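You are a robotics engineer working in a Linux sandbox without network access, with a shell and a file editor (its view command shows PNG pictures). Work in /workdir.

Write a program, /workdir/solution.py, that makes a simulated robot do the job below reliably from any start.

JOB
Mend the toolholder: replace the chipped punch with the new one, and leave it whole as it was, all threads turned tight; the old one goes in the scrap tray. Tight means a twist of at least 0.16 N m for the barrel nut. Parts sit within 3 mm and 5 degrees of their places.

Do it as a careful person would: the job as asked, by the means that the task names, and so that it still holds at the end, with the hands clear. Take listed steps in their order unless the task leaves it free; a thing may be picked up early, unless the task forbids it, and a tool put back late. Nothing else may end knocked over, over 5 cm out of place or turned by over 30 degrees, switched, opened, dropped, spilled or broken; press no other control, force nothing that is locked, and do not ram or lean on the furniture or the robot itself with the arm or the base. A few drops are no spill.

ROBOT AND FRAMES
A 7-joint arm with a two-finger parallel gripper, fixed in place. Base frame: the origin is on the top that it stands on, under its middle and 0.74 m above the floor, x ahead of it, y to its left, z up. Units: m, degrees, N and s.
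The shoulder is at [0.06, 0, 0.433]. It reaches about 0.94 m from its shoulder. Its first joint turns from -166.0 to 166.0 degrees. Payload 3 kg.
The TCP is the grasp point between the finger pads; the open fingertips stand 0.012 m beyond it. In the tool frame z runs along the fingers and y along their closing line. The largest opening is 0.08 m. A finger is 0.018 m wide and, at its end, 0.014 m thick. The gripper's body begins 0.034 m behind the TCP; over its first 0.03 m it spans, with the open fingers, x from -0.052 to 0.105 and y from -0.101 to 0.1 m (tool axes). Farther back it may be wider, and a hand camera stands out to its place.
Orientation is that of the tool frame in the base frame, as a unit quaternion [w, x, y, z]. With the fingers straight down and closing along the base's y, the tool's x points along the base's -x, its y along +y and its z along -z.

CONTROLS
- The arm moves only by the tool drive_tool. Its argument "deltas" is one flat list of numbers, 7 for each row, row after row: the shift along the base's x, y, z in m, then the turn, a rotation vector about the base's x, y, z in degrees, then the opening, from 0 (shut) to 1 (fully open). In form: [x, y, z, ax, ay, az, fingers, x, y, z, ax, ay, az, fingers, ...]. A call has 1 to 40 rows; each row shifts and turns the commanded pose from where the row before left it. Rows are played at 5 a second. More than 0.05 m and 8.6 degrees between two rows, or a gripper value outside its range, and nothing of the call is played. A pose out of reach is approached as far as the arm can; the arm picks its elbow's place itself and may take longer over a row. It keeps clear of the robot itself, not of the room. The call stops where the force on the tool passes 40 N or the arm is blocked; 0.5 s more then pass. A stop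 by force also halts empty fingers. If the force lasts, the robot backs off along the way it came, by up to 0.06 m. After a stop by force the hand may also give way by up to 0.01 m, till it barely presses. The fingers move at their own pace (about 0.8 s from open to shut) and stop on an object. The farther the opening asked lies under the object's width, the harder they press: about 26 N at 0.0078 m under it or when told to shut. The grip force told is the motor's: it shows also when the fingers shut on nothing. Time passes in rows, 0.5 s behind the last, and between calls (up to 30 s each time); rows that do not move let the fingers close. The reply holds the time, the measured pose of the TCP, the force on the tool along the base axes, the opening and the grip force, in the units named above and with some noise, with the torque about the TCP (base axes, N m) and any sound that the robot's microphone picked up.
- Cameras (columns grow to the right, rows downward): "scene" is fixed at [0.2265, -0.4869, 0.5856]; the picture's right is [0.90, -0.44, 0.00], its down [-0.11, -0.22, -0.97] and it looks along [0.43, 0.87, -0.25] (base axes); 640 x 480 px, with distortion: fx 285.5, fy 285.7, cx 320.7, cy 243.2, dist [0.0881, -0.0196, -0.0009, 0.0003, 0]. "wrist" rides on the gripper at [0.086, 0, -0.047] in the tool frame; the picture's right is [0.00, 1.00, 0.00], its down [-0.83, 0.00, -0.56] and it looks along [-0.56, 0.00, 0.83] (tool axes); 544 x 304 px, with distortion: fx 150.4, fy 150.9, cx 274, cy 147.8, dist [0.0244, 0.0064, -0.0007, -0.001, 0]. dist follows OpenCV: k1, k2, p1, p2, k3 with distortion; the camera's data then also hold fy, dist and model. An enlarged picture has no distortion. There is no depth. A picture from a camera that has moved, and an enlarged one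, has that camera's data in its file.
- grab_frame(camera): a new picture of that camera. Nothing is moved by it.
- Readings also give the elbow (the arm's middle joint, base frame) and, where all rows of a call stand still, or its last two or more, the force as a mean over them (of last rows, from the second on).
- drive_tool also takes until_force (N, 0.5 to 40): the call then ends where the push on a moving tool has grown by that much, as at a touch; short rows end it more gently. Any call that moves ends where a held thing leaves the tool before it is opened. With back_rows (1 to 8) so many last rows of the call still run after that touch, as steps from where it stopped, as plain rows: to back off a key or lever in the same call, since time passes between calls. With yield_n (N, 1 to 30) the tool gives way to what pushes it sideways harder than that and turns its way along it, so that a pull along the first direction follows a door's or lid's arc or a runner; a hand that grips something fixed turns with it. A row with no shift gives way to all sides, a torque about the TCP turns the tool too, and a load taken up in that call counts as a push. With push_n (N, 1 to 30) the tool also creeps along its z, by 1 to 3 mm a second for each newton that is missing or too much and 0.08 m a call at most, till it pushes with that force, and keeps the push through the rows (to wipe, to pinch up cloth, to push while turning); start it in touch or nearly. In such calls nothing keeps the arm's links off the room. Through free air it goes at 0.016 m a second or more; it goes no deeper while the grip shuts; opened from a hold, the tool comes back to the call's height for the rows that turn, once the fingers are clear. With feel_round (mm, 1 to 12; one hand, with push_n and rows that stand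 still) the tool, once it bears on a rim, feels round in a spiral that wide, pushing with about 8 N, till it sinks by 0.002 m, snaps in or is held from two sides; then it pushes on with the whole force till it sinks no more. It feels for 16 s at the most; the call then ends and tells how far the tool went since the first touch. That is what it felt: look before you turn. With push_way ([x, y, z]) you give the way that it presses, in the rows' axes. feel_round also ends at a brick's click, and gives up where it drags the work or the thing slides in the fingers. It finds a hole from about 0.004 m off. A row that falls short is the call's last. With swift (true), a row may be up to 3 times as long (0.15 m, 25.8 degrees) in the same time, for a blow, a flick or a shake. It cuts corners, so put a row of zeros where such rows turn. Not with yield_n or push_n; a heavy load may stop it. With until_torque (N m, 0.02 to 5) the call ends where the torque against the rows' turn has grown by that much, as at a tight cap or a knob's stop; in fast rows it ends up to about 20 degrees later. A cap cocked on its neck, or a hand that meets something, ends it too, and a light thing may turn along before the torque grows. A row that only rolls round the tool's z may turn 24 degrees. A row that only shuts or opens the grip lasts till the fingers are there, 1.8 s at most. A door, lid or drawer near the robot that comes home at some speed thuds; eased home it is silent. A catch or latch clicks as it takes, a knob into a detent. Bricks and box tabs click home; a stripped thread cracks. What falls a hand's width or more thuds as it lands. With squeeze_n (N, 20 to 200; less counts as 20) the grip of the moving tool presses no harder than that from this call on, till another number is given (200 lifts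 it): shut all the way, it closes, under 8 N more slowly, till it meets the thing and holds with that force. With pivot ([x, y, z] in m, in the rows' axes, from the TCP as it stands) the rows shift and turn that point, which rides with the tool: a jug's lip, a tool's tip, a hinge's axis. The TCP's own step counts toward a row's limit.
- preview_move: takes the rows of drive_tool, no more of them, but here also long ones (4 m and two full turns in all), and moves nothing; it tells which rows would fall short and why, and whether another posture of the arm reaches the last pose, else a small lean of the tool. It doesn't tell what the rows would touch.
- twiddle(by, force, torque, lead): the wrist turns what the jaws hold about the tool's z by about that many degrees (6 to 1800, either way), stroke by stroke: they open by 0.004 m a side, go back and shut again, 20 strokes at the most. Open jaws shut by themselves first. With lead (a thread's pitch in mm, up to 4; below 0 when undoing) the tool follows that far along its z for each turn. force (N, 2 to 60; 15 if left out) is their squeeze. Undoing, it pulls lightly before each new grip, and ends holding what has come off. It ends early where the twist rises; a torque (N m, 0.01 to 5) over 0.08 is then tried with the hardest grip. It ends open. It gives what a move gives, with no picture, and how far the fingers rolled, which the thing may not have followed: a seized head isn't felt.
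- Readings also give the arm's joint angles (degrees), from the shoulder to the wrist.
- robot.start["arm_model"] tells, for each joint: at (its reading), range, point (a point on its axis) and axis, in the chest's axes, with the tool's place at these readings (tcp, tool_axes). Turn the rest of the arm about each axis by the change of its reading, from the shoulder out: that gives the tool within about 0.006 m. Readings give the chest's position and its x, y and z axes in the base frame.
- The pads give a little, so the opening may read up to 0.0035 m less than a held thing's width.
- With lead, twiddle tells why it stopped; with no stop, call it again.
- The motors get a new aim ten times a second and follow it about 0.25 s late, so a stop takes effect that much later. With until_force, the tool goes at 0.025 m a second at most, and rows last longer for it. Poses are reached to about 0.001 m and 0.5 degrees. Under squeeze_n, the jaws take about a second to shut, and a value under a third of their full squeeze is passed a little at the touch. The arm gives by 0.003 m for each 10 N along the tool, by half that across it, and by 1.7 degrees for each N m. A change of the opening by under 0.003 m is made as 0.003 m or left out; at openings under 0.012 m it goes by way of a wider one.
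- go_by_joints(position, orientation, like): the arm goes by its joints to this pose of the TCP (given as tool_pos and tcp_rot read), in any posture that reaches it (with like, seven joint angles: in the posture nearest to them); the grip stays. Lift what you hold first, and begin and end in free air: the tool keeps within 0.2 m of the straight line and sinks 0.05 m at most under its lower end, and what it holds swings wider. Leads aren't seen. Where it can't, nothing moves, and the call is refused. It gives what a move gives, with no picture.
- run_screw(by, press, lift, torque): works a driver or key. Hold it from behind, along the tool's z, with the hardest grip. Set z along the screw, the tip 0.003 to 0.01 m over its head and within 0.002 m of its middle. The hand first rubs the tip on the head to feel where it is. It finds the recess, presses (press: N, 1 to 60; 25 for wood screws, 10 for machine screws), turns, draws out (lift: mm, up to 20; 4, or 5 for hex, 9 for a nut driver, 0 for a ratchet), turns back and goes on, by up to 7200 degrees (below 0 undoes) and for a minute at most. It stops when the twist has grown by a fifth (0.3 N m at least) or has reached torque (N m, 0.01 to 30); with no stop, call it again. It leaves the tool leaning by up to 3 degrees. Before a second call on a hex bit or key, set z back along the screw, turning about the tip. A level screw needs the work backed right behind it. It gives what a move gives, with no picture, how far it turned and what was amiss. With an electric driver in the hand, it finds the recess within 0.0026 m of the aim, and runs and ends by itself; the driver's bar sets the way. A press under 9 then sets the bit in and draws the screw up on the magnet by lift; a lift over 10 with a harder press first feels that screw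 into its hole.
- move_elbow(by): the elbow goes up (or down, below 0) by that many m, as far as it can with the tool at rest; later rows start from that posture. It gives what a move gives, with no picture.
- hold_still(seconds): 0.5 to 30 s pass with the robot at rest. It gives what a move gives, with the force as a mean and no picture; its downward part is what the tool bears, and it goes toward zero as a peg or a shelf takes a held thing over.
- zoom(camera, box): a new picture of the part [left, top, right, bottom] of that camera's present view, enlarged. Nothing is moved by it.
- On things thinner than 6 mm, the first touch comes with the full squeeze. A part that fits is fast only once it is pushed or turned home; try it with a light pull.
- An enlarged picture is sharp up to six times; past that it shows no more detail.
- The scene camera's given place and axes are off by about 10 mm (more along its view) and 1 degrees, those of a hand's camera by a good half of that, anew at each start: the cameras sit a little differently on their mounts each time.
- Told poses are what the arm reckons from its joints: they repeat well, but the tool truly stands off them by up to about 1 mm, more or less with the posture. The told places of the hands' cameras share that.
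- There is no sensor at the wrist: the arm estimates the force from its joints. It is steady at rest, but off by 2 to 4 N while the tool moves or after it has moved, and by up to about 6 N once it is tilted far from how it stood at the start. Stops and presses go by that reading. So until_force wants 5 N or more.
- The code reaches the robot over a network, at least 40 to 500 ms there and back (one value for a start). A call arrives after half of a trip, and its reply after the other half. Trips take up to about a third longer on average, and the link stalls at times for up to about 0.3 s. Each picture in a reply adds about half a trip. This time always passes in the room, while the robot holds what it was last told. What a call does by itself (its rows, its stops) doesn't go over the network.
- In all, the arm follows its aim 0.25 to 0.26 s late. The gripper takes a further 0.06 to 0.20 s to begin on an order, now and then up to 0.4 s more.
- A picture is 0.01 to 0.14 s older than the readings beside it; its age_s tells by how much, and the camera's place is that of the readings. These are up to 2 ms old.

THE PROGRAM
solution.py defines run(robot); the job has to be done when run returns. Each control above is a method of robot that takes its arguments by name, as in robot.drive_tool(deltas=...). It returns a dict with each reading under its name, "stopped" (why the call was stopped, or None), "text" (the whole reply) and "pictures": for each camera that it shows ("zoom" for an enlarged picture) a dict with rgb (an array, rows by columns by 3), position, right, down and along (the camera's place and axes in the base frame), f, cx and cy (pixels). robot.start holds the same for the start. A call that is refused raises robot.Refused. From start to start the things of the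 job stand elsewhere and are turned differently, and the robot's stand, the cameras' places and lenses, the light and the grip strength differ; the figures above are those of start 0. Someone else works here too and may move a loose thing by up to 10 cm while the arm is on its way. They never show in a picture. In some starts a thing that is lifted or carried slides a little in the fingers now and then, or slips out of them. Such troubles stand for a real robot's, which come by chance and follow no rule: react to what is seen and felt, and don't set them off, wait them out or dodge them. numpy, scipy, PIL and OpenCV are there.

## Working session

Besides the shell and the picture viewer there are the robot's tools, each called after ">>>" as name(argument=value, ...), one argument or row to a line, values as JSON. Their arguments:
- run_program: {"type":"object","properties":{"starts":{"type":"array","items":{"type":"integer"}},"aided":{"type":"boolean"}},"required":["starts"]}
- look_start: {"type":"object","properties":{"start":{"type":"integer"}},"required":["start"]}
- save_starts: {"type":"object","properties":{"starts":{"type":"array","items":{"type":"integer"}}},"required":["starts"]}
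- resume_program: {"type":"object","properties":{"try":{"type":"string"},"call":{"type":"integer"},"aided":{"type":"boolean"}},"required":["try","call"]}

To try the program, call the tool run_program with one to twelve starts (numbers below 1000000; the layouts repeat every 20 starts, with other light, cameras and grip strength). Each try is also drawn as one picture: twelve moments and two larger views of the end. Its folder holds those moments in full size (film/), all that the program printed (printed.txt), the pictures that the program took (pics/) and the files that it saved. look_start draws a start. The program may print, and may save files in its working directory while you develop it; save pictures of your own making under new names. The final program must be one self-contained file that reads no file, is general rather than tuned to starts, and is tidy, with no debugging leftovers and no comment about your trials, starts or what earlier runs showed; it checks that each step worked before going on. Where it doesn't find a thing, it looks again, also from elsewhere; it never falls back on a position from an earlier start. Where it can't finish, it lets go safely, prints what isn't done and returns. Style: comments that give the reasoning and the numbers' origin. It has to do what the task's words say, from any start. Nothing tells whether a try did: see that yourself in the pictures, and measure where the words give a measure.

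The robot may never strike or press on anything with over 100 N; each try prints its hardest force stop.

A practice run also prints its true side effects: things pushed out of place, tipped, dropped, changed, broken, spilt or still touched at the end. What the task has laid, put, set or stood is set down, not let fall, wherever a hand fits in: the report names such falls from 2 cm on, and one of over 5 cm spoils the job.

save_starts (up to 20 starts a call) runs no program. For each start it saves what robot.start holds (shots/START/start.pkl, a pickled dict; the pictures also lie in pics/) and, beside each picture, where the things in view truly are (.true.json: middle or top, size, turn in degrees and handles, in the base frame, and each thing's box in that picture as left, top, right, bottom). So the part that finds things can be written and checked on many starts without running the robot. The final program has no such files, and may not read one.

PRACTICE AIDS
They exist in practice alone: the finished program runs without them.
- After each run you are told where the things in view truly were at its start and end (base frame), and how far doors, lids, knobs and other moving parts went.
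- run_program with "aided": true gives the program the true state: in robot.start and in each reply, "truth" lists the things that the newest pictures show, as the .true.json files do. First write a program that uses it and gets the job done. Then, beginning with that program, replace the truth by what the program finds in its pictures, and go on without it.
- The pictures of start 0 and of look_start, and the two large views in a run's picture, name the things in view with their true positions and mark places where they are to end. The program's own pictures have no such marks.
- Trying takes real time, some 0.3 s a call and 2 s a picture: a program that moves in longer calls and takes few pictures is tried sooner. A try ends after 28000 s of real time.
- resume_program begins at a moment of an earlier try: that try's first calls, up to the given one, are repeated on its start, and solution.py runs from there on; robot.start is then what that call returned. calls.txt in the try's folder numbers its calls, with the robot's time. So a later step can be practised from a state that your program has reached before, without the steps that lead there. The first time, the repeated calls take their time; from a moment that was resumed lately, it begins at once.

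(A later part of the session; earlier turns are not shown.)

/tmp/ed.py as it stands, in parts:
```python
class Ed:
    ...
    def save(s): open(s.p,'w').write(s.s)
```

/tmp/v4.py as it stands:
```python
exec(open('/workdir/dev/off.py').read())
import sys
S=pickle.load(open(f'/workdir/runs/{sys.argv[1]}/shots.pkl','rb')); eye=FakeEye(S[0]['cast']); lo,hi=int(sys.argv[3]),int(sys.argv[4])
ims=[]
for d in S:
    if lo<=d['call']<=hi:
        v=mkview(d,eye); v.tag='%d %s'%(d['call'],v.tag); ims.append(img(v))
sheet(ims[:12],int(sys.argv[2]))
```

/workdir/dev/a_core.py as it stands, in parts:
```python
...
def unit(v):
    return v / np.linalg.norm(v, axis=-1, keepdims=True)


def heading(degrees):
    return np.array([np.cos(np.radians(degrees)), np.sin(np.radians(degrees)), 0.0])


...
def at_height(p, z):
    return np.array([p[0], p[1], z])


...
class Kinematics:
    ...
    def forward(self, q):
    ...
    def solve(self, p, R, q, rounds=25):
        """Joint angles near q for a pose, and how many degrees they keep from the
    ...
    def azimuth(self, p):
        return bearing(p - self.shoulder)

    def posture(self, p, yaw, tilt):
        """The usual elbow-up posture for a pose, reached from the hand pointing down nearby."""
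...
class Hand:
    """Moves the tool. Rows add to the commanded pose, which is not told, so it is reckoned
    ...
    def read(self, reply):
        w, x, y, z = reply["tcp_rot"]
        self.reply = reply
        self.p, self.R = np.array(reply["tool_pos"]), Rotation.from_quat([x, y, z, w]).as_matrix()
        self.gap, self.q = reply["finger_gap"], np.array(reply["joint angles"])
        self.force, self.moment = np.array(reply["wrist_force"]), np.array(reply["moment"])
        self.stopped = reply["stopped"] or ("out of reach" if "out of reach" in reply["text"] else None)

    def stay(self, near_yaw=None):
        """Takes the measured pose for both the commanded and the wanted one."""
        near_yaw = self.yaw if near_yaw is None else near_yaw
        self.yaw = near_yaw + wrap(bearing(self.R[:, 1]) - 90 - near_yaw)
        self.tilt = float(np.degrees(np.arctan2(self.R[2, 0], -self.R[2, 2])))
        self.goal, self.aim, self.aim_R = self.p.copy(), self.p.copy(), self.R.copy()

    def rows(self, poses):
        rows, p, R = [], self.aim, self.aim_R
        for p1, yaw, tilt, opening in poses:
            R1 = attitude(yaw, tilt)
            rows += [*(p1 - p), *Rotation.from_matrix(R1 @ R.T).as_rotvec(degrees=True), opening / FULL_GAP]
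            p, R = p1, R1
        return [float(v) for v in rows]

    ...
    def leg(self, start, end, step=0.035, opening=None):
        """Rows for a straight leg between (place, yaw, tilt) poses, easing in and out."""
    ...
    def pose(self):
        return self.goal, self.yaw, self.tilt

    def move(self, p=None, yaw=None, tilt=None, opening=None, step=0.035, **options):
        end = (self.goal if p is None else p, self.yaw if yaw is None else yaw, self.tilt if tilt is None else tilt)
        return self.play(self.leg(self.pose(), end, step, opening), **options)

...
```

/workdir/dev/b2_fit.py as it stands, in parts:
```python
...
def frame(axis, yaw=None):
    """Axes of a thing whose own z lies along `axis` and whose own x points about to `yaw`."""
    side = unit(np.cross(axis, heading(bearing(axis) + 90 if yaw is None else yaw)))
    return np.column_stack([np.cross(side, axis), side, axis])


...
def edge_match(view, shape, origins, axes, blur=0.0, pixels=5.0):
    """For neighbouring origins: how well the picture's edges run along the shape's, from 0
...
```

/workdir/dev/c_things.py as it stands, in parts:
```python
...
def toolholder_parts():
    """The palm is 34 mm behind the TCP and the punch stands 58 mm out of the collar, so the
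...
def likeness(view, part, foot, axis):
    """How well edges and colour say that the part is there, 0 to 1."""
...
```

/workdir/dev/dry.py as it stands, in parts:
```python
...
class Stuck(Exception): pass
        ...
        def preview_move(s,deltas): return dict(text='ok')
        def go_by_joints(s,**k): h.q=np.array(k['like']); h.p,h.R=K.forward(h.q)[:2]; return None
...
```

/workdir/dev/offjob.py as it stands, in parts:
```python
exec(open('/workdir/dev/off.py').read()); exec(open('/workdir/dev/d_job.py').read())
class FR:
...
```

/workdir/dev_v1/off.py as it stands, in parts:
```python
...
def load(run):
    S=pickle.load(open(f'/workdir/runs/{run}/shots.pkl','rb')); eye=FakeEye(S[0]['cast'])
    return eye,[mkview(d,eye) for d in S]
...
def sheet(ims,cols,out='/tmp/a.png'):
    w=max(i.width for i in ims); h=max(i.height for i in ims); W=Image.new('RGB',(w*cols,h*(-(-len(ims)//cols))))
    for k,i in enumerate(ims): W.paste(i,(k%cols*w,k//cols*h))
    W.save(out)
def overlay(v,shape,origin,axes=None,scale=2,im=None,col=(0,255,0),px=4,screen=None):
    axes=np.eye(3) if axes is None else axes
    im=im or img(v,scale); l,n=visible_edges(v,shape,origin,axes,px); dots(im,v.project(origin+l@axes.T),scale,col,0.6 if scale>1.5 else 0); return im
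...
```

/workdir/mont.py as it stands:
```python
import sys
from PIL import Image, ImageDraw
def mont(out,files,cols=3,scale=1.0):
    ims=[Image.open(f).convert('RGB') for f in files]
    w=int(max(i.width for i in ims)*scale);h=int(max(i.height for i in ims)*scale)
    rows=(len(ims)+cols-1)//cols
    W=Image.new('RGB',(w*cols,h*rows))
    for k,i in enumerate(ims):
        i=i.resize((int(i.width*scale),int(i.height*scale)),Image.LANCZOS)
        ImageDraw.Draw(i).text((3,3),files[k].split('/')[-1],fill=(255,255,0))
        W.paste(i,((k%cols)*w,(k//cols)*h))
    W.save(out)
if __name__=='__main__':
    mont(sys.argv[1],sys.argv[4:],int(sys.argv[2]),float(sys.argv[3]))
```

View /tmp/b.png

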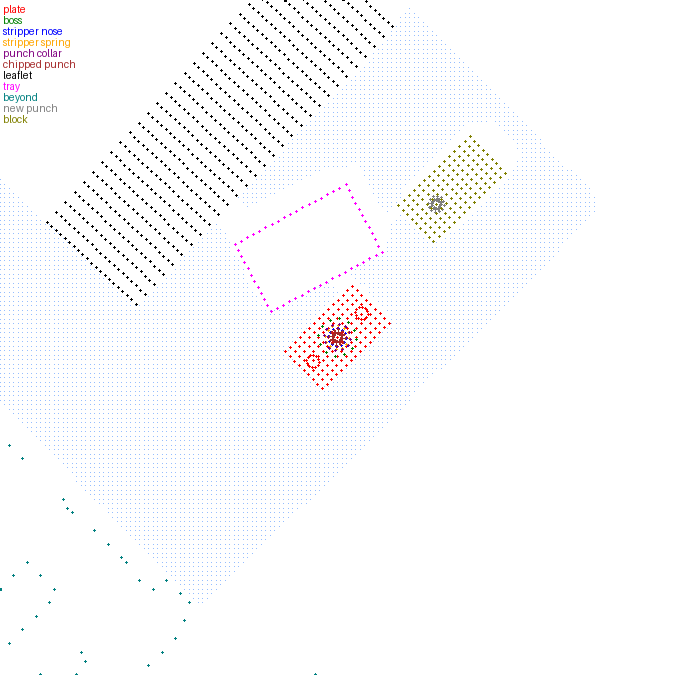

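View /tmp/a.png

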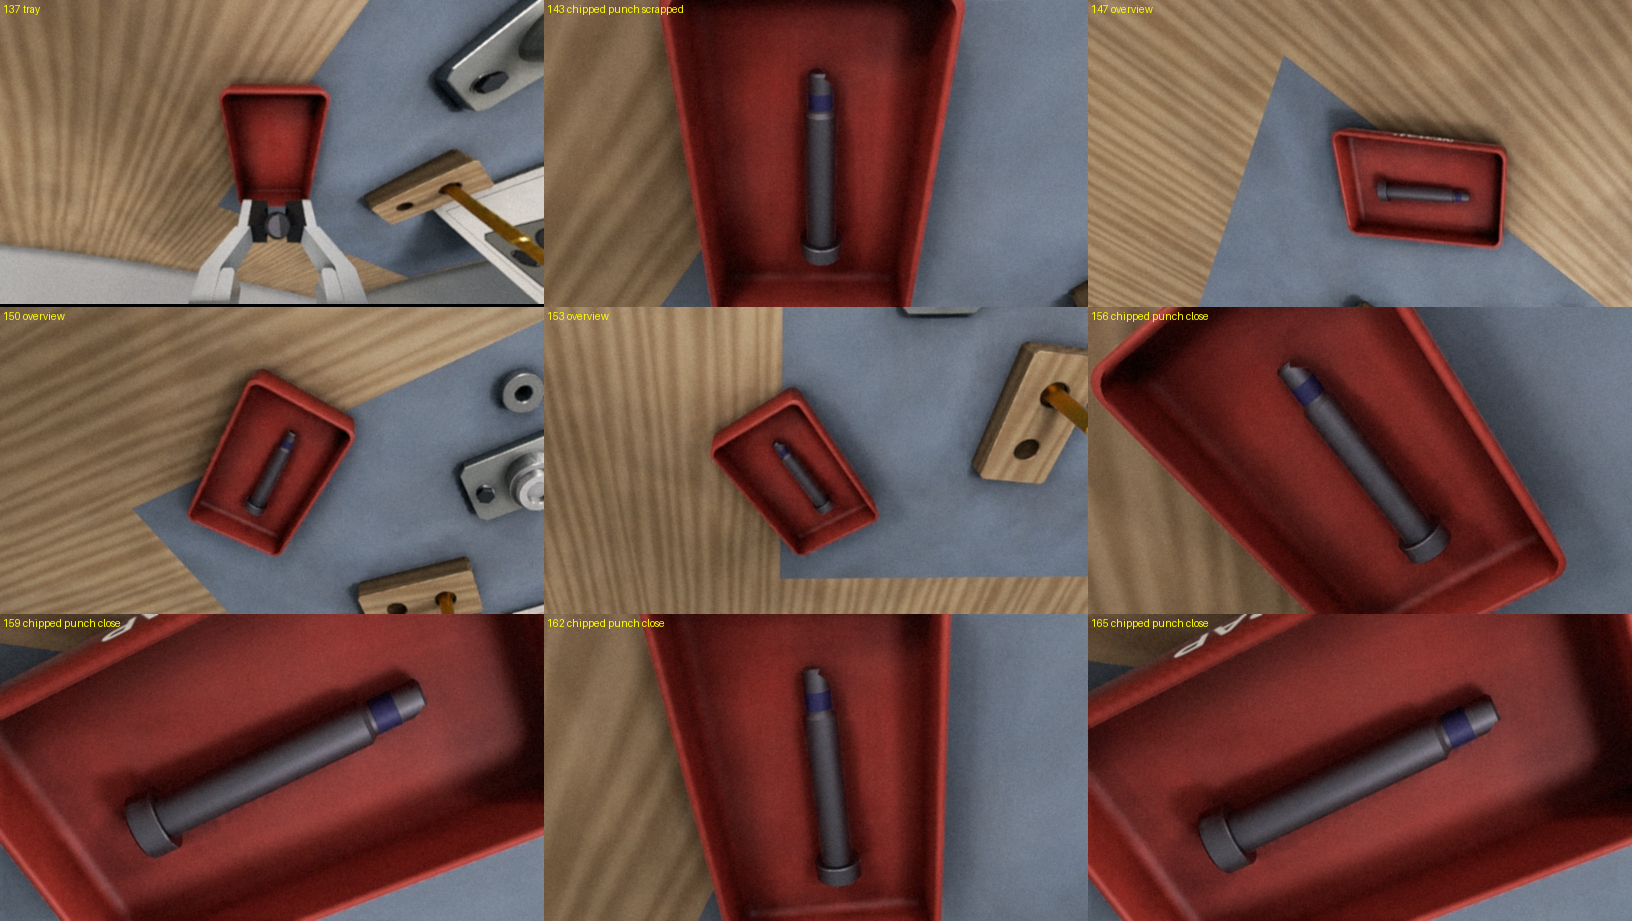

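```bash
cd /workdir && cat > /tmp/o.py <<'EOF'
exec(open('/workdir/dev/off.py').read())
eye,V=load('027_start116'); S=pickle.load(open('/workdir/runs/027_start116/shots.pkl','rb'))
eye.mount=S[-1]['mount']; eye.doubt=.002; print(eye.mount)
old=toolholder_parts()[4]; ims=[]
for v,d in zip(V,S):
    if d['call'] in(143,156,159,162):
        foot,axis=(np.array([0.3894,0.6854,0.0114]),unit(np.array([-0.1954,-0.9806,0.016]))) if d['call']==143 else (np.array([0.3884,0.6933,0.0131]),unit(np.array([-0.1793,-0.9828,-0.0434])))
        print(d['call'],likeness(v,old,foot,axis),edge_match(v,old.shape,foot,frame(axis),.7,3.))
        ims.append(overlay(v,old.shape,foot,frame(axis),scale=1.6))
sheet(ims,2)
EOF
python3 /tmp/o.py; grep -h "scrapped \[" runs/02[567]*/log.txt | awk '{print $NF}' | sort -n | tr '\n' ' '
```

```text
[-0.0026  0.0016  0.0022 -0.0012 -0.0019  0.0013]
143 0.347406228210701 [0.3474]
156 0.4371343735105304 [0.4371]
159 0.41433920448561823 [0.4143]
162 0.5248733372122003 [0.5249]
0.03672 0.3509 0.3886 0.3888 0.4109 0.4396 0.4397 0.4464 0.45 0.4637 0.4913 0.5454 0.5555 0.5635 0.588 0.5936 0.5983 0.5991 0.6152 0.6174 0.6222 0.6254 0.6316 0.6345 0.7514 0.7757 
```

View /tmp/a.png

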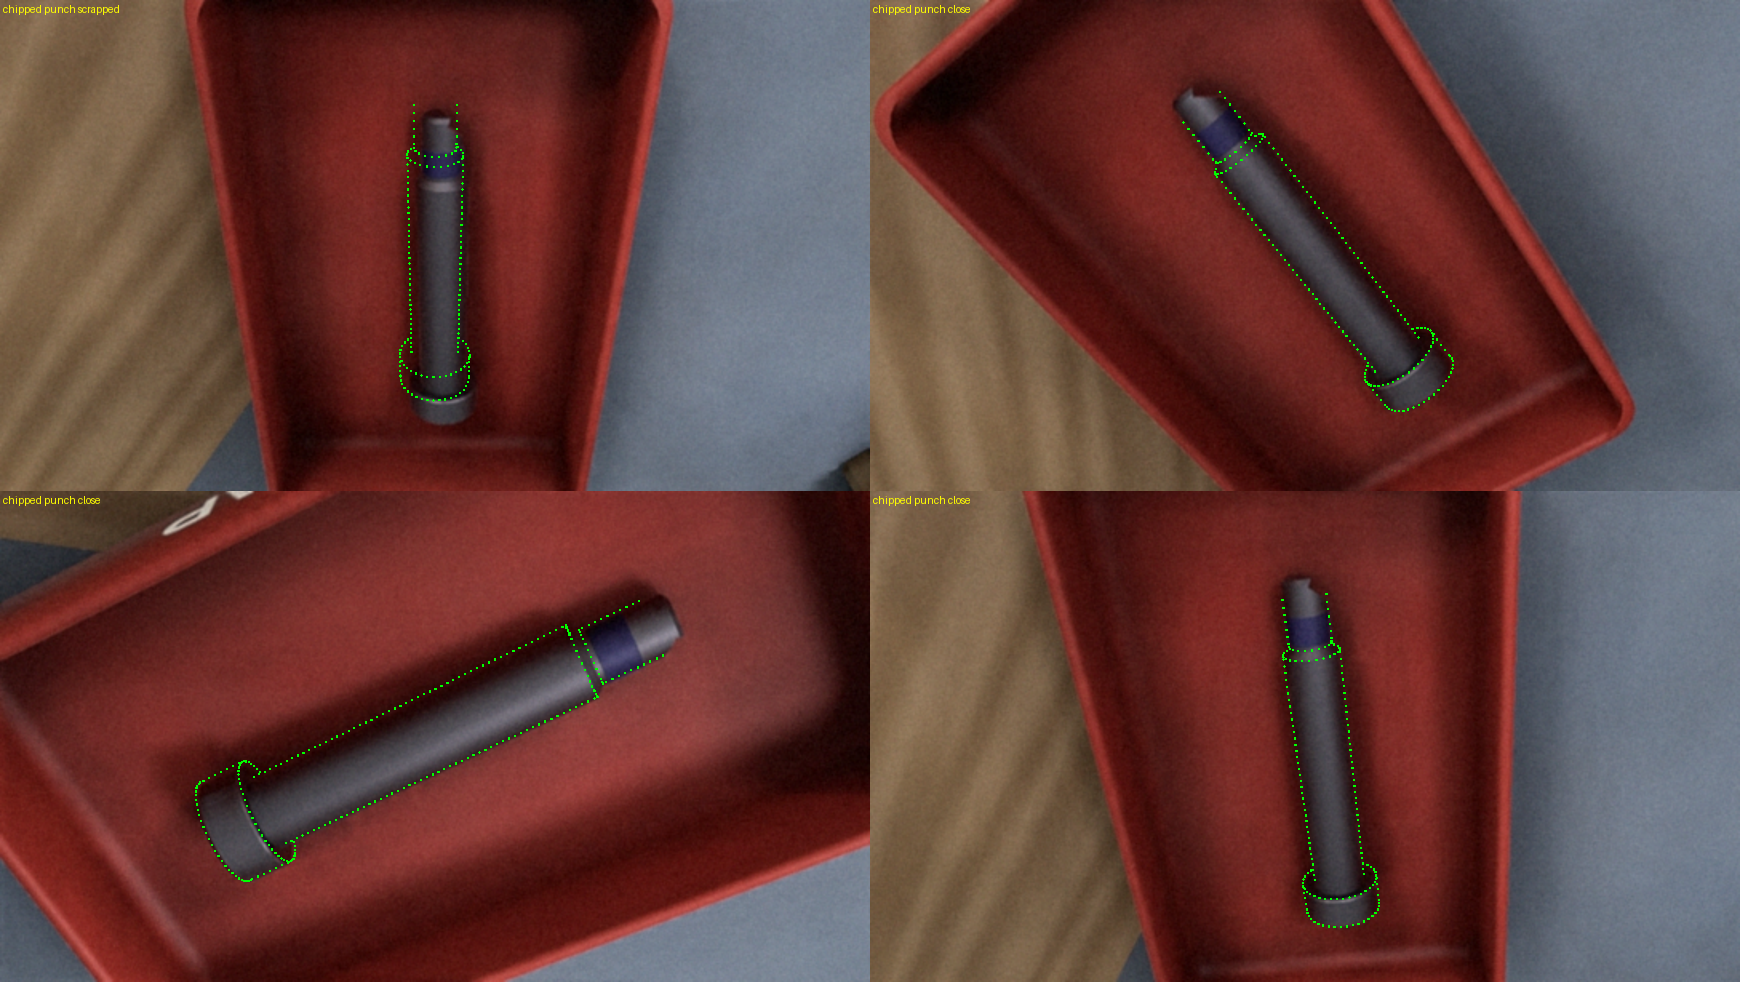

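```bash
cd /workdir && python3 - <<'EOF'
import pickle
S=pickle.load(open('/workdir/runs/027_start114/shots.pkl','rb')); last=None
for d in S:
    t=d['truth'].get('barrel nut')
    if t and (t['centre'],t['yaw'])!=last: last=(t['centre'],t['yaw']); print(d['call'],d['tag'],last,d['tool_p'].round(3))
EOF
python3 /tmp/v4.py 027_start114 3 124 156; grep -h "T\b\|TROUBLE" runs/02[5-7]*/log.txt | grep "not where" | wc -l; grep -h "UNWIND\|TROUBLE\|refuses" runs/027_start113/log.txt | cut -c1-150 | head -40
```

```text
3 pan ([0.219, 0.552, 0.06], 45.0) [-0.178  0.5    0.419]
67 barrel nut held ([0.22, 0.552, 0.154], -135.0) [0.22  0.552 0.175]
70 barrel nut held ([0.3, 0.532, 0.061], -134.0) [0.3   0.532 0.082]
76 barrel nut at ([0.3, 0.532, 0.029], -134.0) [0.299 0.531 0.089]
126 punch collar held ([0.298, 0.476, 0.029], -133.0) [0.219 0.552 0.142]
159 overview ([0.299, 0.474, 0.029], -132.0) [0.266 0.486 0.3  ]
178 punch collar at ([0.3, 0.474, 0.029], -132.0) [0.225 0.486 0.046]
185 overview ([0.301, 0.473, 0.029], -131.0) [0.267 0.487 0.299]
211 overview ([0.302, 0.473, 0.029], -131.0) [0.268 0.487 0.3  ]
263 overview ([0.303, 0.473, 0.029], -131.0) [0.266 0.488 0.3  ]
315 overview ([0.304, 0.473, 0.029], -131.0) [0.266 0.487 0.299]
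341 overview ([0.304, 0.474, 0.029], -131.0) [0.267 0.488 0.3  ]
367 overview ([0.305, 0.474, 0.029], -131.0) [0.267 0.487 0.3  ]
419 overview ([0.305, 0.473, 0.029], -131.0) [0.266 0.487 0.3  ]
445 overview ([0.306, 0.474, 0.029], -131.0) [0.267 0.487 0.3  ]
471 overview ([0.307, 0.473, 0.029], -131.0) [0.268 0.487 0.3  ]
523 overview ([0.308, 0.473, 0.029], -131.0) [0.266 0.488 0.3  ]
549 overview ([0.309, 0.473, 0.029], -131.0) [0.266 0.486 0.3  ]
627 overview ([0.31, 0.473, 0.029], -131.0) [0.266 0.487 0.3  ]
653 overview ([0.31, 0.474, 0.029], -131.0) [0.266 0.488 0.301]
679 overview ([0.311, 0.474, 0.029], -131.0) [0.267 0.488 0.3  ]
705 overview ([0.313, 0.475, 0.029], -131.0) [0.266 0.487 0.3  ]
731 overview ([0.314, 0.475, 0.029], -131.0) [0.267 0.487 0.3  ]
757 overview ([0.315, 0.475, 0.029], -131.0) [0.267 0.487 0.3  ]
783 overview ([0.317, 0.477, 0.029], -131.0) [0.266 0.487 0.3  ]
809 overview ([0.317, 0.477, 0.029], -130.0) [0.267 0.487 0.3  ]
887 overview ([0.318, 0.476, 0.029], -130.0) [0.267 0.488 0.299]
913 overview ([0.319, 0.477, 0.029], -130.0) [0.267 0.488 0.299]
939 overview ([0.32, 0.477, 0.029], -130.0) [0.267 0.487 0.3  ]
9
 99 171.1 TROUBLE a part slipped out of the fingers
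164 282.9 TROUBLE a part slipped out of the fingers
336 543.9 UNWIND [103.6  43.  -73.6 115.8  48.7  60.5 -10.1]
378 616.7 UNWIND [  30.7   35.4   93.9  140.6  -46.2   52.9 -137.9]
381 620.5 TROUBLE it found no way there; nothing moved
382 620.5 TROUBLE row 1 steps farther than a row can; nothing moved
383 620.5 TROUBLE row 1 steps farther than a row can; nothing moved
384 620.5 TROUBLE row 1 steps farther than a row can; nothing moved
385 620.5 TROUBLE row 1 steps farther than a row can; nothing moved
386 620.5 TROUBLE row 1 steps farther than a row can; nothing moved
387 620.5 TROUBLE row 1 steps farther than a row can; nothing moved
388 620.5 TROUBLE row 1 steps farther than a row can; nothing moved
389 620.5 TROUBLE row 1 steps farther than a row can; nothing moved
390 620.5 TROUBLE row 1 steps farther than a row can; nothing moved
391 620.5 TROUBLE row 1 steps farther than a row can; nothing moved
392 620.5 TROUBLE row 1 steps farther than a row can; nothing moved
393 620.5 TROUBLE row 1 steps farther than a row can; nothing moved
394 620.5 TROUBLE row 1 steps farther than a row can; nothing moved
395 620.5 TROUBLE row 1 steps farther than a row can; nothing moved
396 620.5 TROUBLE row 1 steps farther than a row can; nothing moved
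397 620.5 TROUBLE row 1 steps farther than a row can; nothing moved
398 620.5 TROUBLE row 1 steps farther than a row can; nothing moved
399 620.5 TROUBLE row 1 steps farther than a row can; nothing moved
400 620.5 TROUBLE row 1 steps farther than a row can; nothing moved
401 620.5 TROUBLE row 1 steps farther than a row can; nothing moved
402 620.5 TROUBLE row 1 steps farther than a row can; nothing moved
403 620.5 TROUBLE row 1 steps farther than a row can; nothing moved
404 620.5 TROUBLE row 1 steps farther than a row can; nothing moved
405 620.5 TROUBLE row 1 steps farther than a row can; nothing moved
406 620.5 TROUBLE row 1 steps farther than a row can; nothing moved
407 620.5 TROUBLE row 1 steps farther than a row can; nothing moved
408 620.5 TROUBLE row 1 steps farther than a row can; nothing moved
409 620.5 TROUBLE row 1 steps farther than a row can; nothing moved
410 620.5 TROUBLE row 1 steps farther than a row can; nothing moved
411 620.5 TROUBLE row 1 steps farther than a row can; nothing moved
412 620.5 TROUBLE row 1 steps farther than a row can; nothing moved
413 620.5 TROUBLE row 1 steps farther than a row can; nothing moved
414 620.5 TROUBLE row 1 steps farther than a row can; nothing moved
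415 620.5 TROUBLE row 1 steps farther than a row can; nothing moved
416 620.5 TROUBLE row 1 steps farther than a row can; nothing moved
```

View /tmp/a.png

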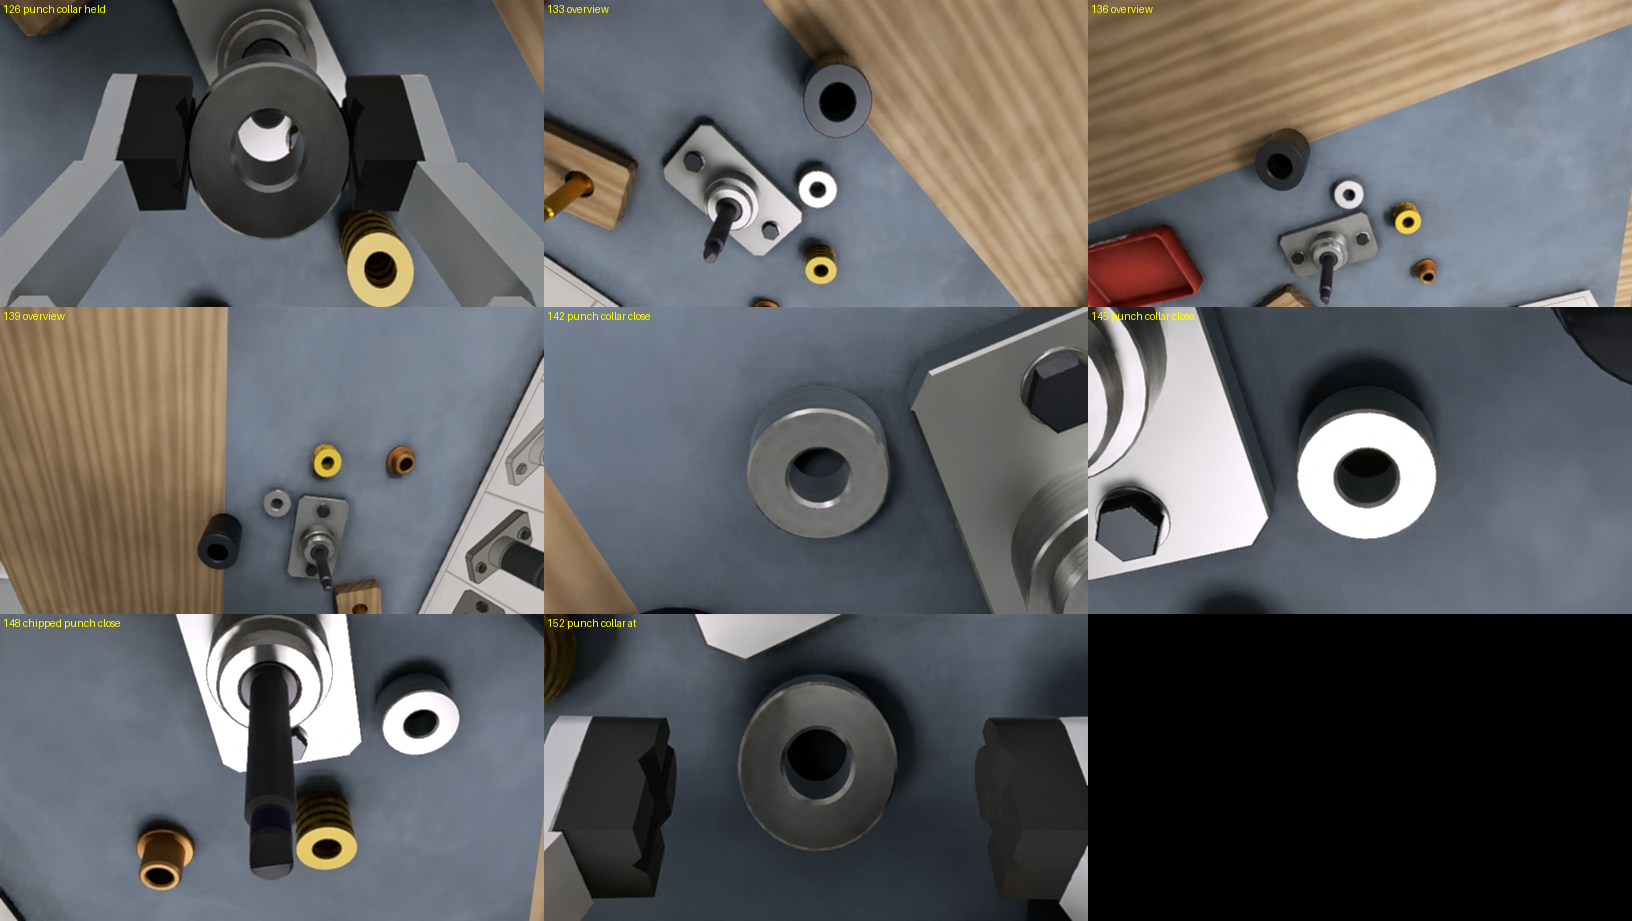

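```bash
cd /workdir && cat > /tmp/x.py <<'EOF'

np.set_printoptions(precision=2, suppress=True, linewidth=200, legacy='1.25')
def note(*a): pass
def run(robot):
    h=Hand(robot); K=h.kinematics
    def gbj(q,like=True):
        p,R=K.forward(np.array(q,float))[:2]; x,y,z,w=Rotation.from_matrix(R).as_quat().tolist()
        try: h.read(robot.go_by_joints(position=p.tolist(),orientation=[w,x,y,z],**(dict(like=[float(v) for v in q]) if like else {}))); return 'ok'
        except robot.Refused as e: return 'REF '+str(e)[:40]
    print(np.array(robot.start['arm_model']['range']).tolist())
    az=K.azimuth(h.p); easy=K.posture(at_height(K.shoulder+0.5*heading(az),0.42),az+45,0)[0]
    print('at',h.q,h.p,'easy',easy)
    for by in (0.3,):
        r=robot.move_elbow(by=by); h.read(r); print('elbow',h.q,r['elbow'],r['text'][:100])
    print('direct',gbj(easy),h.q)
    for odd in ([51.2,-59.3,53.4,149.3,44.6,79.7,-183.2],[30.7,35.4,93.9,140.6,-46.2,52.9,-137.9],[-44.2,13.7,95,141.3,-21,41.7,-99.5],[-58.8,-30.5,136.9,105.8,25.4,53.8,-129.6],[29.9,35.8,52,152.9,53.6,-29.3,-66.9],[65.1,23,6.1,158.8,-7.6,-21.3,-7.1]):
        p,R=K.forward(np.array(odd))[:2]; p=at_height(p,max(p[2],0.38)); K.low[2],K.high[2],K.low[5]=-160,160,-100
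        q=K.solve(p,R,np.array(odd),7)[0]; K.low[2],K.high[2],K.low[5]=-50,50,5
        res=gbj(q); print('ODD',q,p,res,h.q)
        if res!='ok': continue
        az=K.azimuth(h.p); e=K.posture(at_height(K.shoulder+0.5*heading(az),0.42),az+45,0)[0]; t=h.reply['clock']
        res=gbj(e); print('   direct',res,h.q,'%.1f s'%(h.reply['clock']-t))
        if res!='ok':
            h.read(robot.move_elbow(by=0.3)); print('   elbow',h.q); print('   direct',gbj(e),h.q)
        gbj(easy)
EOF
cat dev/a_core.py /tmp/x.py > solution.py
```

```text
(no output)
```

>>> resume_program(
  try="027_start112",
  call=7,
)

```text
start 112: the program ran to its end; ended at 15 s after 8 calls; force stops 0; side effects: none; picture: runs/028_start112/film.png
truly, at the start (base frame, m): new punch middle [0.398, 0.629, 0.05], turned 68.0 degrees; barrel nut middle [0.219, 0.552, 0.06], turned 45.0 degrees; unit scrap top [0.136, 0.602, 0.004], turned -123.0 degrees; punch plate middle [-0.127, 0.255, 0.011], turned 45.0 degrees; screw shank middle [-0.226, 0.29, 0.024], turned 45.0 degrees; guide bush middle [-0.067, 0.194, 0.012], turned 45.0 degrees; die shoe middle [-0.255, 0.078, 0.013], turned 45.0 degrees; leaflet middle [-0.469, 0.292, 0.133], turned 45.0 degrees; scrap tray middle [0.136, 0.602, 0.014], turned -123.0 degrees
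truly, at the end (base frame, m): new punch middle [0.398, 0.629, 0.05], turned 68.0 degrees; barrel nut middle [0.219, 0.552, 0.06], turned 45.0 degrees; unit scrap top [0.136, 0.602, 0.004], turned -123.0 degrees; punch plate middle [-0.127, 0.255, 0.011], turned 45.0 degrees; screw shank middle [-0.226, 0.29, 0.024], turned 45.0 degrees; guide bush middle [-0.067, 0.194, 0.012], turned 45.0 degrees
[[-164.0, 164.0], [-99.0, 99.0], [-164.0, 164.0], [6.0, 174.0], [-164.0, 164.0], [-33.0, 179.0], [-209.0, 119.0]]
at [  51.2  -59.3   53.4  149.3   44.6   79.8 -183.2] [-0.09  0.33  0.42] easy [ 96.89  -7.67  16.77 128.78   2.6   58.6  -46.97]
elbow [  51.2  -59.4   53.3  149.3   44.6   79.7 -183.1] [-0.146, -0.1512, 0.6361] clock: 13.8
tool_pos: [-0.086, 0.3259, 0.4203]
tcp_rot: [-0.002, 0.772, 0.636, 0.001]
wrist_force: [
direct REF it found no way there; nothing moved [  51.2  -59.4   53.3  149.3   44.6   79.7 -183.1]
ODD [  54.35  -56.01   51.59  149.73   41.86   77.02 -180.76] [-0.09  0.33  0.42] REF it found no way there; nothing moved [  51.2  -59.4   53.3  149.3   44.6   79.7 -183.1]
ODD [  20.98   37.23  109.11  136.76  -39.36   63.76 -141.14] [-0.2   0.38  0.38] REF it found no way there; nothing moved [  51.2  -59.4   53.3  149.3   44.6   79.7 -183.1]
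ODD [-63.65  20.94 117.5  136.71 -22.86  55.37 -97.49] [0.35 0.37 0.38] REF it found no way there; nothing moved [  51.2  -59.4   53.3  149.3   44.6   79.7 -183.1]
ODD [ -50.4   -27.63  125.68  101.7    24.82   63.65 -129.24] [0.14 0.63 0.38] REF it found no way there; nothing moved [  51.2  -59.4   53.3  149.3   44.6   79.7 -183.1]
ODD [ 33.33 -34.21  44.16 157.12  46.24  36.54 -42.63] [0.17 0.41 0.38] REF it found no way there; nothing moved [  51.2  -59.4   53.3  149.3   44.6   79.7 -183.1]
ODD [ 87.78 -26.53 -14.74 159.93  -5.5   26.2   -7.06] [0.17 0.41 0.38] REF it found no way there; nothing moved [  51.2  -59.4   53.3  149.3   44.6   79.7 -183.1]
```

```bash
cd /workdir && cat > /tmp/x.py <<'EOF'

np.set_printoptions(precision=2, suppress=True, linewidth=200, legacy='1.25')
def note(*a): pass
def run(robot):
    h=Hand(robot); K=h.kinematics
    def gbj(q,like=True):
        p,R=K.forward(np.array(q,float))[:2]; x,y,z,w=Rotation.from_matrix(R).as_quat().tolist()
        try: h.read(robot.go_by_joints(position=p.tolist(),orientation=[w,x,y,z],**(dict(like=[float(v) for v in q]) if like else {}))); return 'ok'
        except robot.Refused as e: return 'REF '+str(e)[:40]
    az=K.azimuth(h.p); easy=K.posture(at_height(K.shoulder+0.5*heading(az),0.42),az+45,0)[0]
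    print('yaw',h.yaw,'az',az); h.stay(az+145); print('yaw',h.yaw)
    def pv(p,yaw): print('  pv',p,yaw,robot.preview_move(deltas=h.rows(h.leg(h.pose(),(p,yaw,0))[:40]))['text'][:400])
    pv(h.goal,h.yaw); pv(h.goal+0.1*heading(az),h.yaw); pv(h.goal,az+45); pv(np.array([0.1686,0.5067,0.42]),158.3)
    print(h.move(h.goal+0.12*heading(az)),h.q,h.p); print('direct',gbj(easy),h.q)
    print(h.move(yaw=az+45),h.q,h.p); print('direct',gbj(easy),h.q)
    for odd in ([30.7,35.4,93.9,140.6,-46.2,52.9,-137.9],[-44.2,13.7,95,141.3,-21,41.7,-99.5],[-58.8,-30.5,136.9,105.8,25.4,53.8,-129.6],[29.9,35.8,52,152.9,53.6,-29.3,-66.9],[65.1,23,6.1,158.8,-7.6,-21.3,-7.1]):
        p,R=K.forward(np.array(odd))[:2]; p=at_height(p,max(p[2],0.38)); K.low[2],K.high[2],K.low[5]=-160,160,-100
        q=K.solve(p,R,np.array(odd),7)[0]; K.low[2],K.high[2],K.low[5]=-50,50,5
        res=gbj(q); print('ODD',q,p,res,h.q)
        if res!='ok': continue
        az=K.azimuth(h.p); e=K.posture(at_height(K.shoulder+0.5*heading(az),0.42),az+45,0)[0]; t=h.reply['clock']
        h.read(robot.move_elbow(by=0.3)); print('   elbow',h.q,'%.1f s'%(h.reply['clock']-t))
        res=gbj(e); print('   direct',res,h.q,'%.1f s'%(h.reply['clock']-t))
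        gbj(easy)
EOF
cat dev/a_core.py /tmp/x.py > solution.py
```

```text
(no output)
```

>>> resume_program(
  try="027_start112",
  call=7,
)

```text
start 112: the program ran to its end; ended at 20 s after 13 calls; force stops 0; side effects: none; picture: runs/029_start112/film.png
truly, at the start (base frame, m): new punch middle [0.398, 0.629, 0.05], turned 68.0 degrees; barrel nut middle [0.219, 0.552, 0.06], turned 45.0 degrees; unit scrap top [0.136, 0.602, 0.004], turned -123.0 degrees; punch plate middle [-0.127, 0.255, 0.011], turned 45.0 degrees; screw shank middle [-0.226, 0.29, 0.024], turned 45.0 degrees; guide bush middle [-0.067, 0.194, 0.012], turned 45.0 degrees; die shoe middle [-0.255, 0.078, 0.013], turned 45.0 degrees; leaflet middle [-0.469, 0.292, 0.133], turned 45.0 degrees; scrap tray middle [0.136, 0.602, 0.014], turned -123.0 degrees
truly, at the end (base frame, m): new punch middle [0.398, 0.629, 0.05], turned 68.0 degrees; barrel nut middle [0.219, 0.552, 0.06], turned 45.0 degrees; unit scrap top [0.136, 0.602, 0.004], turned -123.0 degrees; screw shank middle [-0.226, 0.29, 0.024], turned 45.0 degrees; punch plate middle [-0.127, 0.255, 0.011], turned 45.0 degrees
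yaw 258.96578425159925 az 114.12229577762618
yaw 258.96578425159925
  pv [-0.09  0.33  0.42] 258.96578425159925 every row is in reach
  pv [-0.13  0.42  0.42] 258.96578425159925 every row is in reach
  pv [-0.09  0.33  0.42] 159.12229577762616 every row is in reach
  pv [0.17 0.51 0.42] 158.3 would fall short: row 3, 4, 5, 6, 7, 8, 9, 10, 11, 12, 13, 14, 15, 16 (row 3: the arm would meet the robot's body; short by 0.008 m and 3.0 degrees; another posture of the arm reaches the last pose)
True [  22.5  -66.    70.2  127.9   59.3   89.6 -188.5] [-0.13  0.43  0.42]
direct REF it found no way there; nothing moved [  22.5  -66.    70.2  127.9   59.3   89.6 -188.5]
True [ 16.5 -80.   67.3 126.8  68.2 101.5 -93.8] [-0.13  0.43  0.42]
direct REF it found no way there; nothing moved [ 16.5 -80.   67.3 126.8  68.2 101.5 -93.8]
ODD [  20.98   37.23  109.11  136.76  -39.36   63.76 -141.14] [-0.2   0.38  0.38] REF it found no way there; nothing moved [ 16.5 -80.   67.3 126.8  68.2 101.5 -93.8]
ODD [-63.65  20.94 117.5  136.71 -22.86  55.37 -97.49] [0.35 0.37 0.38] REF it found no way there; nothing moved [ 16.5 -80.   67.3 126.8  68.2 101.5 -93.8]
ODD [ -50.4   -27.63  125.68  101.7    24.82   63.65 -129.24] [0.14 0.63 0.38] REF it found no way there; nothing moved [ 16.5 -80.   67.3 126.8  68.2 101.5 -93.8]
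ODD [ 33.33 -34.21  44.16 157.12  46.24  36.54 -42.63] [0.17 0.41 0.38] REF it found no way there; nothing moved [ 16.5 -80.   67.3 126.8  68.2 101.5 -93.8]
ODD [ 87.78 -26.53 -14.74 159.93  -5.5   26.2   -7.06] [0.17 0.41 0.38] REF it found no way there; nothing moved [ 16.5 -80.   67.3 126.8  68.2 101.5 -93.8]
```

```bash
cd /workdir && ls runs/029_start112 runs/029_start112/film; python3 - <<'EOF'
import pickle,numpy as np
np.set_printoptions(precision=3,suppress=True,linewidth=200)
for n in (0,2,7,12,14):
    s=pickle.load(open(f'/workdir/shots/{n}/start.pkl','rb')); print(n,s['pictures']['scene']['position'],s['chest position'])
EOF
python3 -c "
from PIL import Image
im=Image.open('/workdir/runs/029_start112/film.png'); print(im.size); im.crop((0,im.height*3//5-40,im.width,im.height)).save('/tmp/a.png')"
```

```text
runs/029_start112:
calls.txt
film
film.png
pics
printed.txt
solution.py

runs/029_start112/film:
00_13s.png
01_13s.png
02_13s.png
03_20s.png
04_20s.png
05_20s.png
06_20s.png
07_20s.png
08_20s.png
09_20s.png
10_20s.png
11_20s.png
0 [ 0.227 -0.487  0.586] [-0.0001, -0.0, 0.4329]
2 [ 0.408 -0.637  0.748] [-0.0001, 0.0, 0.433]
7 [ 0.401 -0.487  0.741] [0.0002, 0.0001, 0.433]
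12 [0.224 0.498 0.575] [0.0002, -0.0001, 0.4329]
14 [0.216 0.646 0.735] [-0.0001, -0.0001, 0.433]
(1280, 1000)
```

View /workdir/runs/029_start112/film.png

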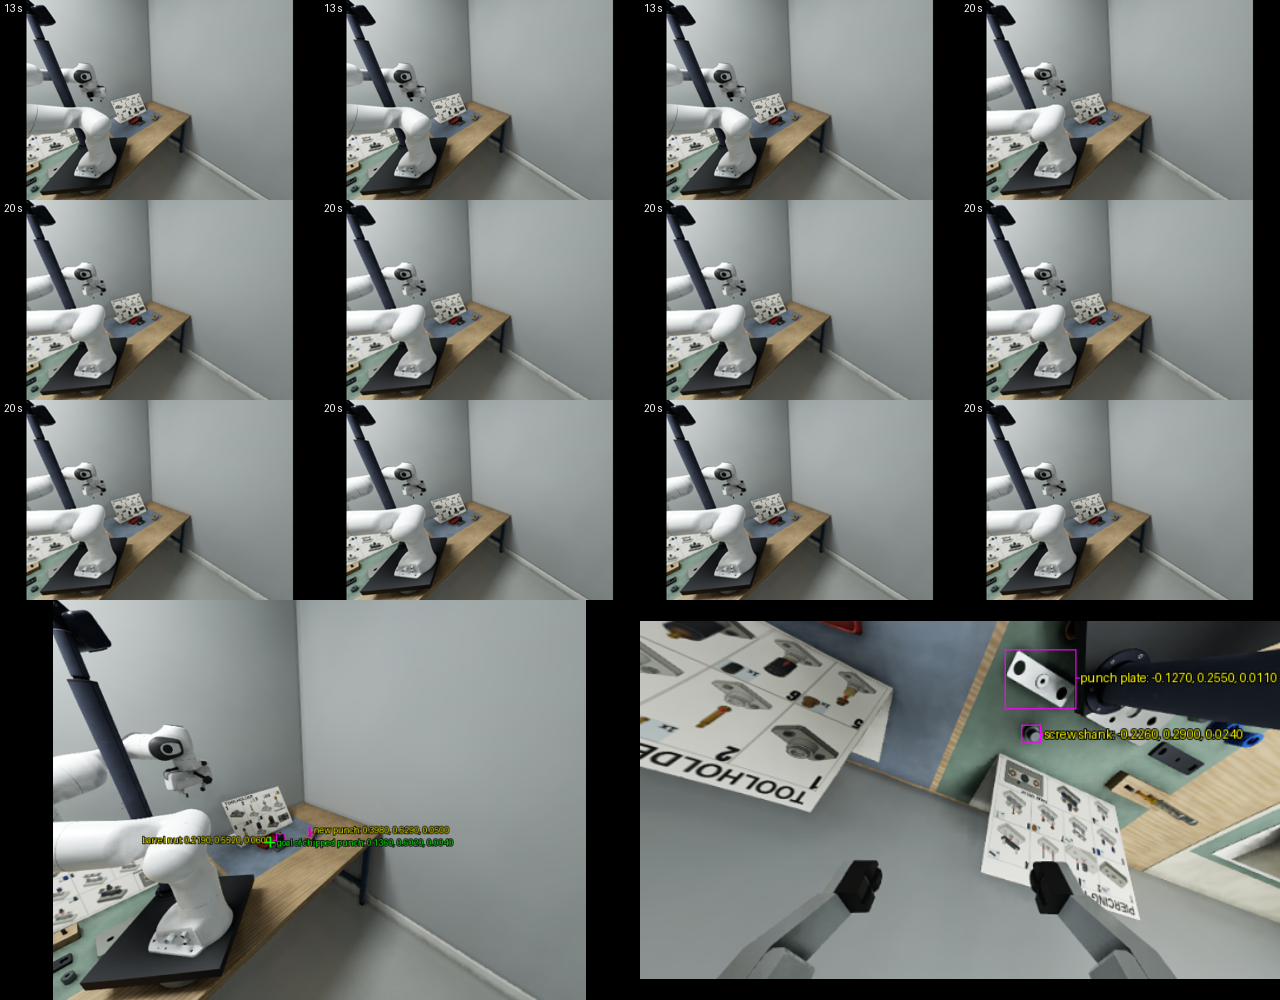

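>>> save_starts(
  starts=[112,132,152,172,107,127,147,114,134,154,116,136,101,121,103,118,138,108,128,102],
)

```text
shots/112: start.pkl, pics/000_scene.true.json, pics/000_wrist.true.json
shots/132: start.pkl, pics/000_scene.true.json, pics/000_wrist.true.json
shots/152: start.pkl, pics/000_scene.true.json, pics/000_wrist.true.json
shots/172: start.pkl, pics/000_scene.true.json, pics/000_wrist.true.json
shots/107: start.pkl, pics/000_scene.true.json, pics/000_wrist.true.json
shots/127: start.pkl, pics/000_scene.true.json, pics/000_wrist.true.json
shots/147: start.pkl, pics/000_scene.true.json, pics/000_wrist.true.json
shots/114: start.pkl, pics/000_scene.true.json, pics/000_wrist.true.json
shots/134: start.pkl, pics/000_scene.true.json, pics/000_wrist.true.json
shots/154: start.pkl, pics/000_scene.true.json, pics/000_wrist.true.json
shots/116: start.pkl, pics/000_scene.true.json, pics/000_wrist.true.json
shots/136: start.pkl, pics/000_scene.true.json, pics/000_wrist.true.json
shots/101: start.pkl, pics/000_scene.true.json, pics/000_wrist.true.json
shots/121: start.pkl, pics/000_scene.true.json, pics/000_wrist.true.json
shots/103: start.pkl, pics/000_scene.true.json, pics/000_wrist.true.json
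shots/118: start.pkl, pics/000_scene.true.json, pics/000_wrist.true.json
shots/138: start.pkl, pics/000_scene.true.json, pics/000_wrist.true.json
shots/108: start.pkl, pics/000_scene.true.json, pics/000_wrist.true.json
shots/128: start.pkl, pics/000_scene.true.json, pics/000_wrist.true.json
shots/102: start.pkl, pics/000_scene.true.json, pics/000_wrist.true.json
```

```bash
cd /workdir && python3 - <<'EOF'
import pickle,numpy as np,glob
np.set_printoptions(precision=3,suppress=True,linewidth=200)
for n in [112, 132, 152, 172, 107, 127, 147, 114, 134, 154, 116, 136, 101, 121, 103, 118, 138, 108, 128, 102]:
    s=pickle.load(open(f'/workdir/shots/{n}/start.pkl','rb')); p=np.array(s['tool_pos']); print(n,p,'r %.2f az %.0f'%(np.hypot(p[0]-.06,p[1]),np.degrees(np.arctan2(p[1],p[0]-.06))),np.array(s['joint angles']),s['elbow'])
print(s.keys()); print(s['arm_model'].keys())
EOF
ls shots/112/pics; python3 mont.py /tmp/a.png 2 1.3 shots/112/pics/*.png shots/0/pics/*scene*.png shots/7/pics/*scene*.png
```

```text
112 [-0.086  0.325  0.266] r 0.36 az 114 [ 45.2 -48.9  78.1 158.4  62.4  56.3  70.8] [-0.157, -0.104, 0.6542]
132 [0.25  0.411 0.338] r 0.45 az 65 [ 62.4  -8.5   2.8 143.3   0.6  45.2  64.8] [0.0721, 0.0327, 0.758]
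152 [0.254 0.363 0.317] r 0.41 az 62 [ 59.7 -13.    2.3 151.9   0.8  41.1  61.3] [0.062, 0.0099, 0.7591]
172 [0.282 0.478 0.291] r 0.53 az 65 [ 65.6   8.   -0.5 131.1   0.1  40.9  65. ] [0.113, 0.114, 0.7349]
107 [0.177 0.437 0.284] r 0.45 az 75 [ 73.   -2.2   2.  145.8   0.1  36.3  74.9] [0.0781, 0.0679, 0.752]
127 [-0.097  0.529  0.312] r 0.55 az 106 [126.8  10.1 -20.6 125.4   5.   45.2 103. ] [0.004, 0.1232, 0.7311]
147 [-0.014  0.426  0.288] r 0.43 az 100 [ 61.7  -7.3  38.9 149.3   7.7  36.6  94.3] [0.025, 0.0449, 0.7551]
114 [-0.178  0.499  0.265] r 0.55 az 115 [133.   15.2 -17.6 126.4   7.2  39.2 110.4] [-0.0303, 0.1328, 0.717]
134 [0.182 0.471 0.336] r 0.49 az 75 [ 74.2  -2.8   1.3 137.3   0.1  45.5  75.4] [0.0761, 0.065, 0.753]
154 [-0.201  0.5    0.33 ] r 0.56 az 118 [129.1   9.9 -11.8 122.    2.7  48.4 115.7] [-0.0108, 0.115, 0.7298]
116 [0.365 0.411 0.345] r 0.51 az 53 [ 52.9   0.2   0.5 132.   -0.1  47.7  53.4] [0.11, 0.0671, 0.749]
136 [0.151 0.429 0.271] r 0.44 az 78 [ 76.4  -2.3   1.6 148.7   0.1  33.6  77.9] [0.0741, 0.0681, 0.7519]
101 [0.427 0.23  0.337] r 0.43 az 32 [ 30.1 -11.7   2.  147.1   0.6  44.5  31.7] [0.073, 0.011, 0.7589]
121 [0.504 0.243 0.298] r 0.51 az 29 [ 28.4   4.2   0.3 135.1   0.   40.7  28.8] [0.1519, 0.051, 0.742]
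103 [0.421 0.24  0.358] r 0.43 az 34 [ 31.9 -13.8   1.8 145.6   0.5  48.3  33.1] [0.063, 0.0052, 0.76]
118 [0.119 0.375 0.34 ] r 0.38 az 81 [ 78.6 -21.8   2.6 156.3   1.3  45.5  80. ] [0.0481, -0.0389, 0.7569]
138 [-0.076  0.549  0.267] r 0.57 az 104 [128.8  17.7 -25.1 123.4  11.4  41.   96. ] [-0.0179, 0.1522, 0.711]
108 [0.228 0.361 0.257] r 0.40 az 65 [ 63.   -6.3   2.2 156.5   0.2  29.7  64.7] [0.0788, 0.0441, 0.756]
128 [0.061 0.438 0.273] r 0.44 az 90 [ 70.   -3.1  20.2 149.    1.9  33.7  88.4] [0.054, 0.066, 0.753]
102 [0.508 0.236 0.323] r 0.51 az 28 [ 27.3   1.4   0.5 134.2   0.   44.4  27.7] [0.1401, 0.0422, 0.747]
dict_keys(['stopped', 'text', 'clock', 'tool_pos', 'tcp_rot', 'wrist_force', 'moment', 'finger_gap', 'grip_force', 'joint angles', 'elbow', 'chest position', 'chest axes', 'pictures', 'arm_model'])
dict_keys(['at', 'range', 'point', 'axis', 'slides', 'tcp', 'tool_axes'])
000_scene.json
000_scene.png
000_scene.true.json
000_wrist.json
000_wrist.png
000_wrist.true.json
```

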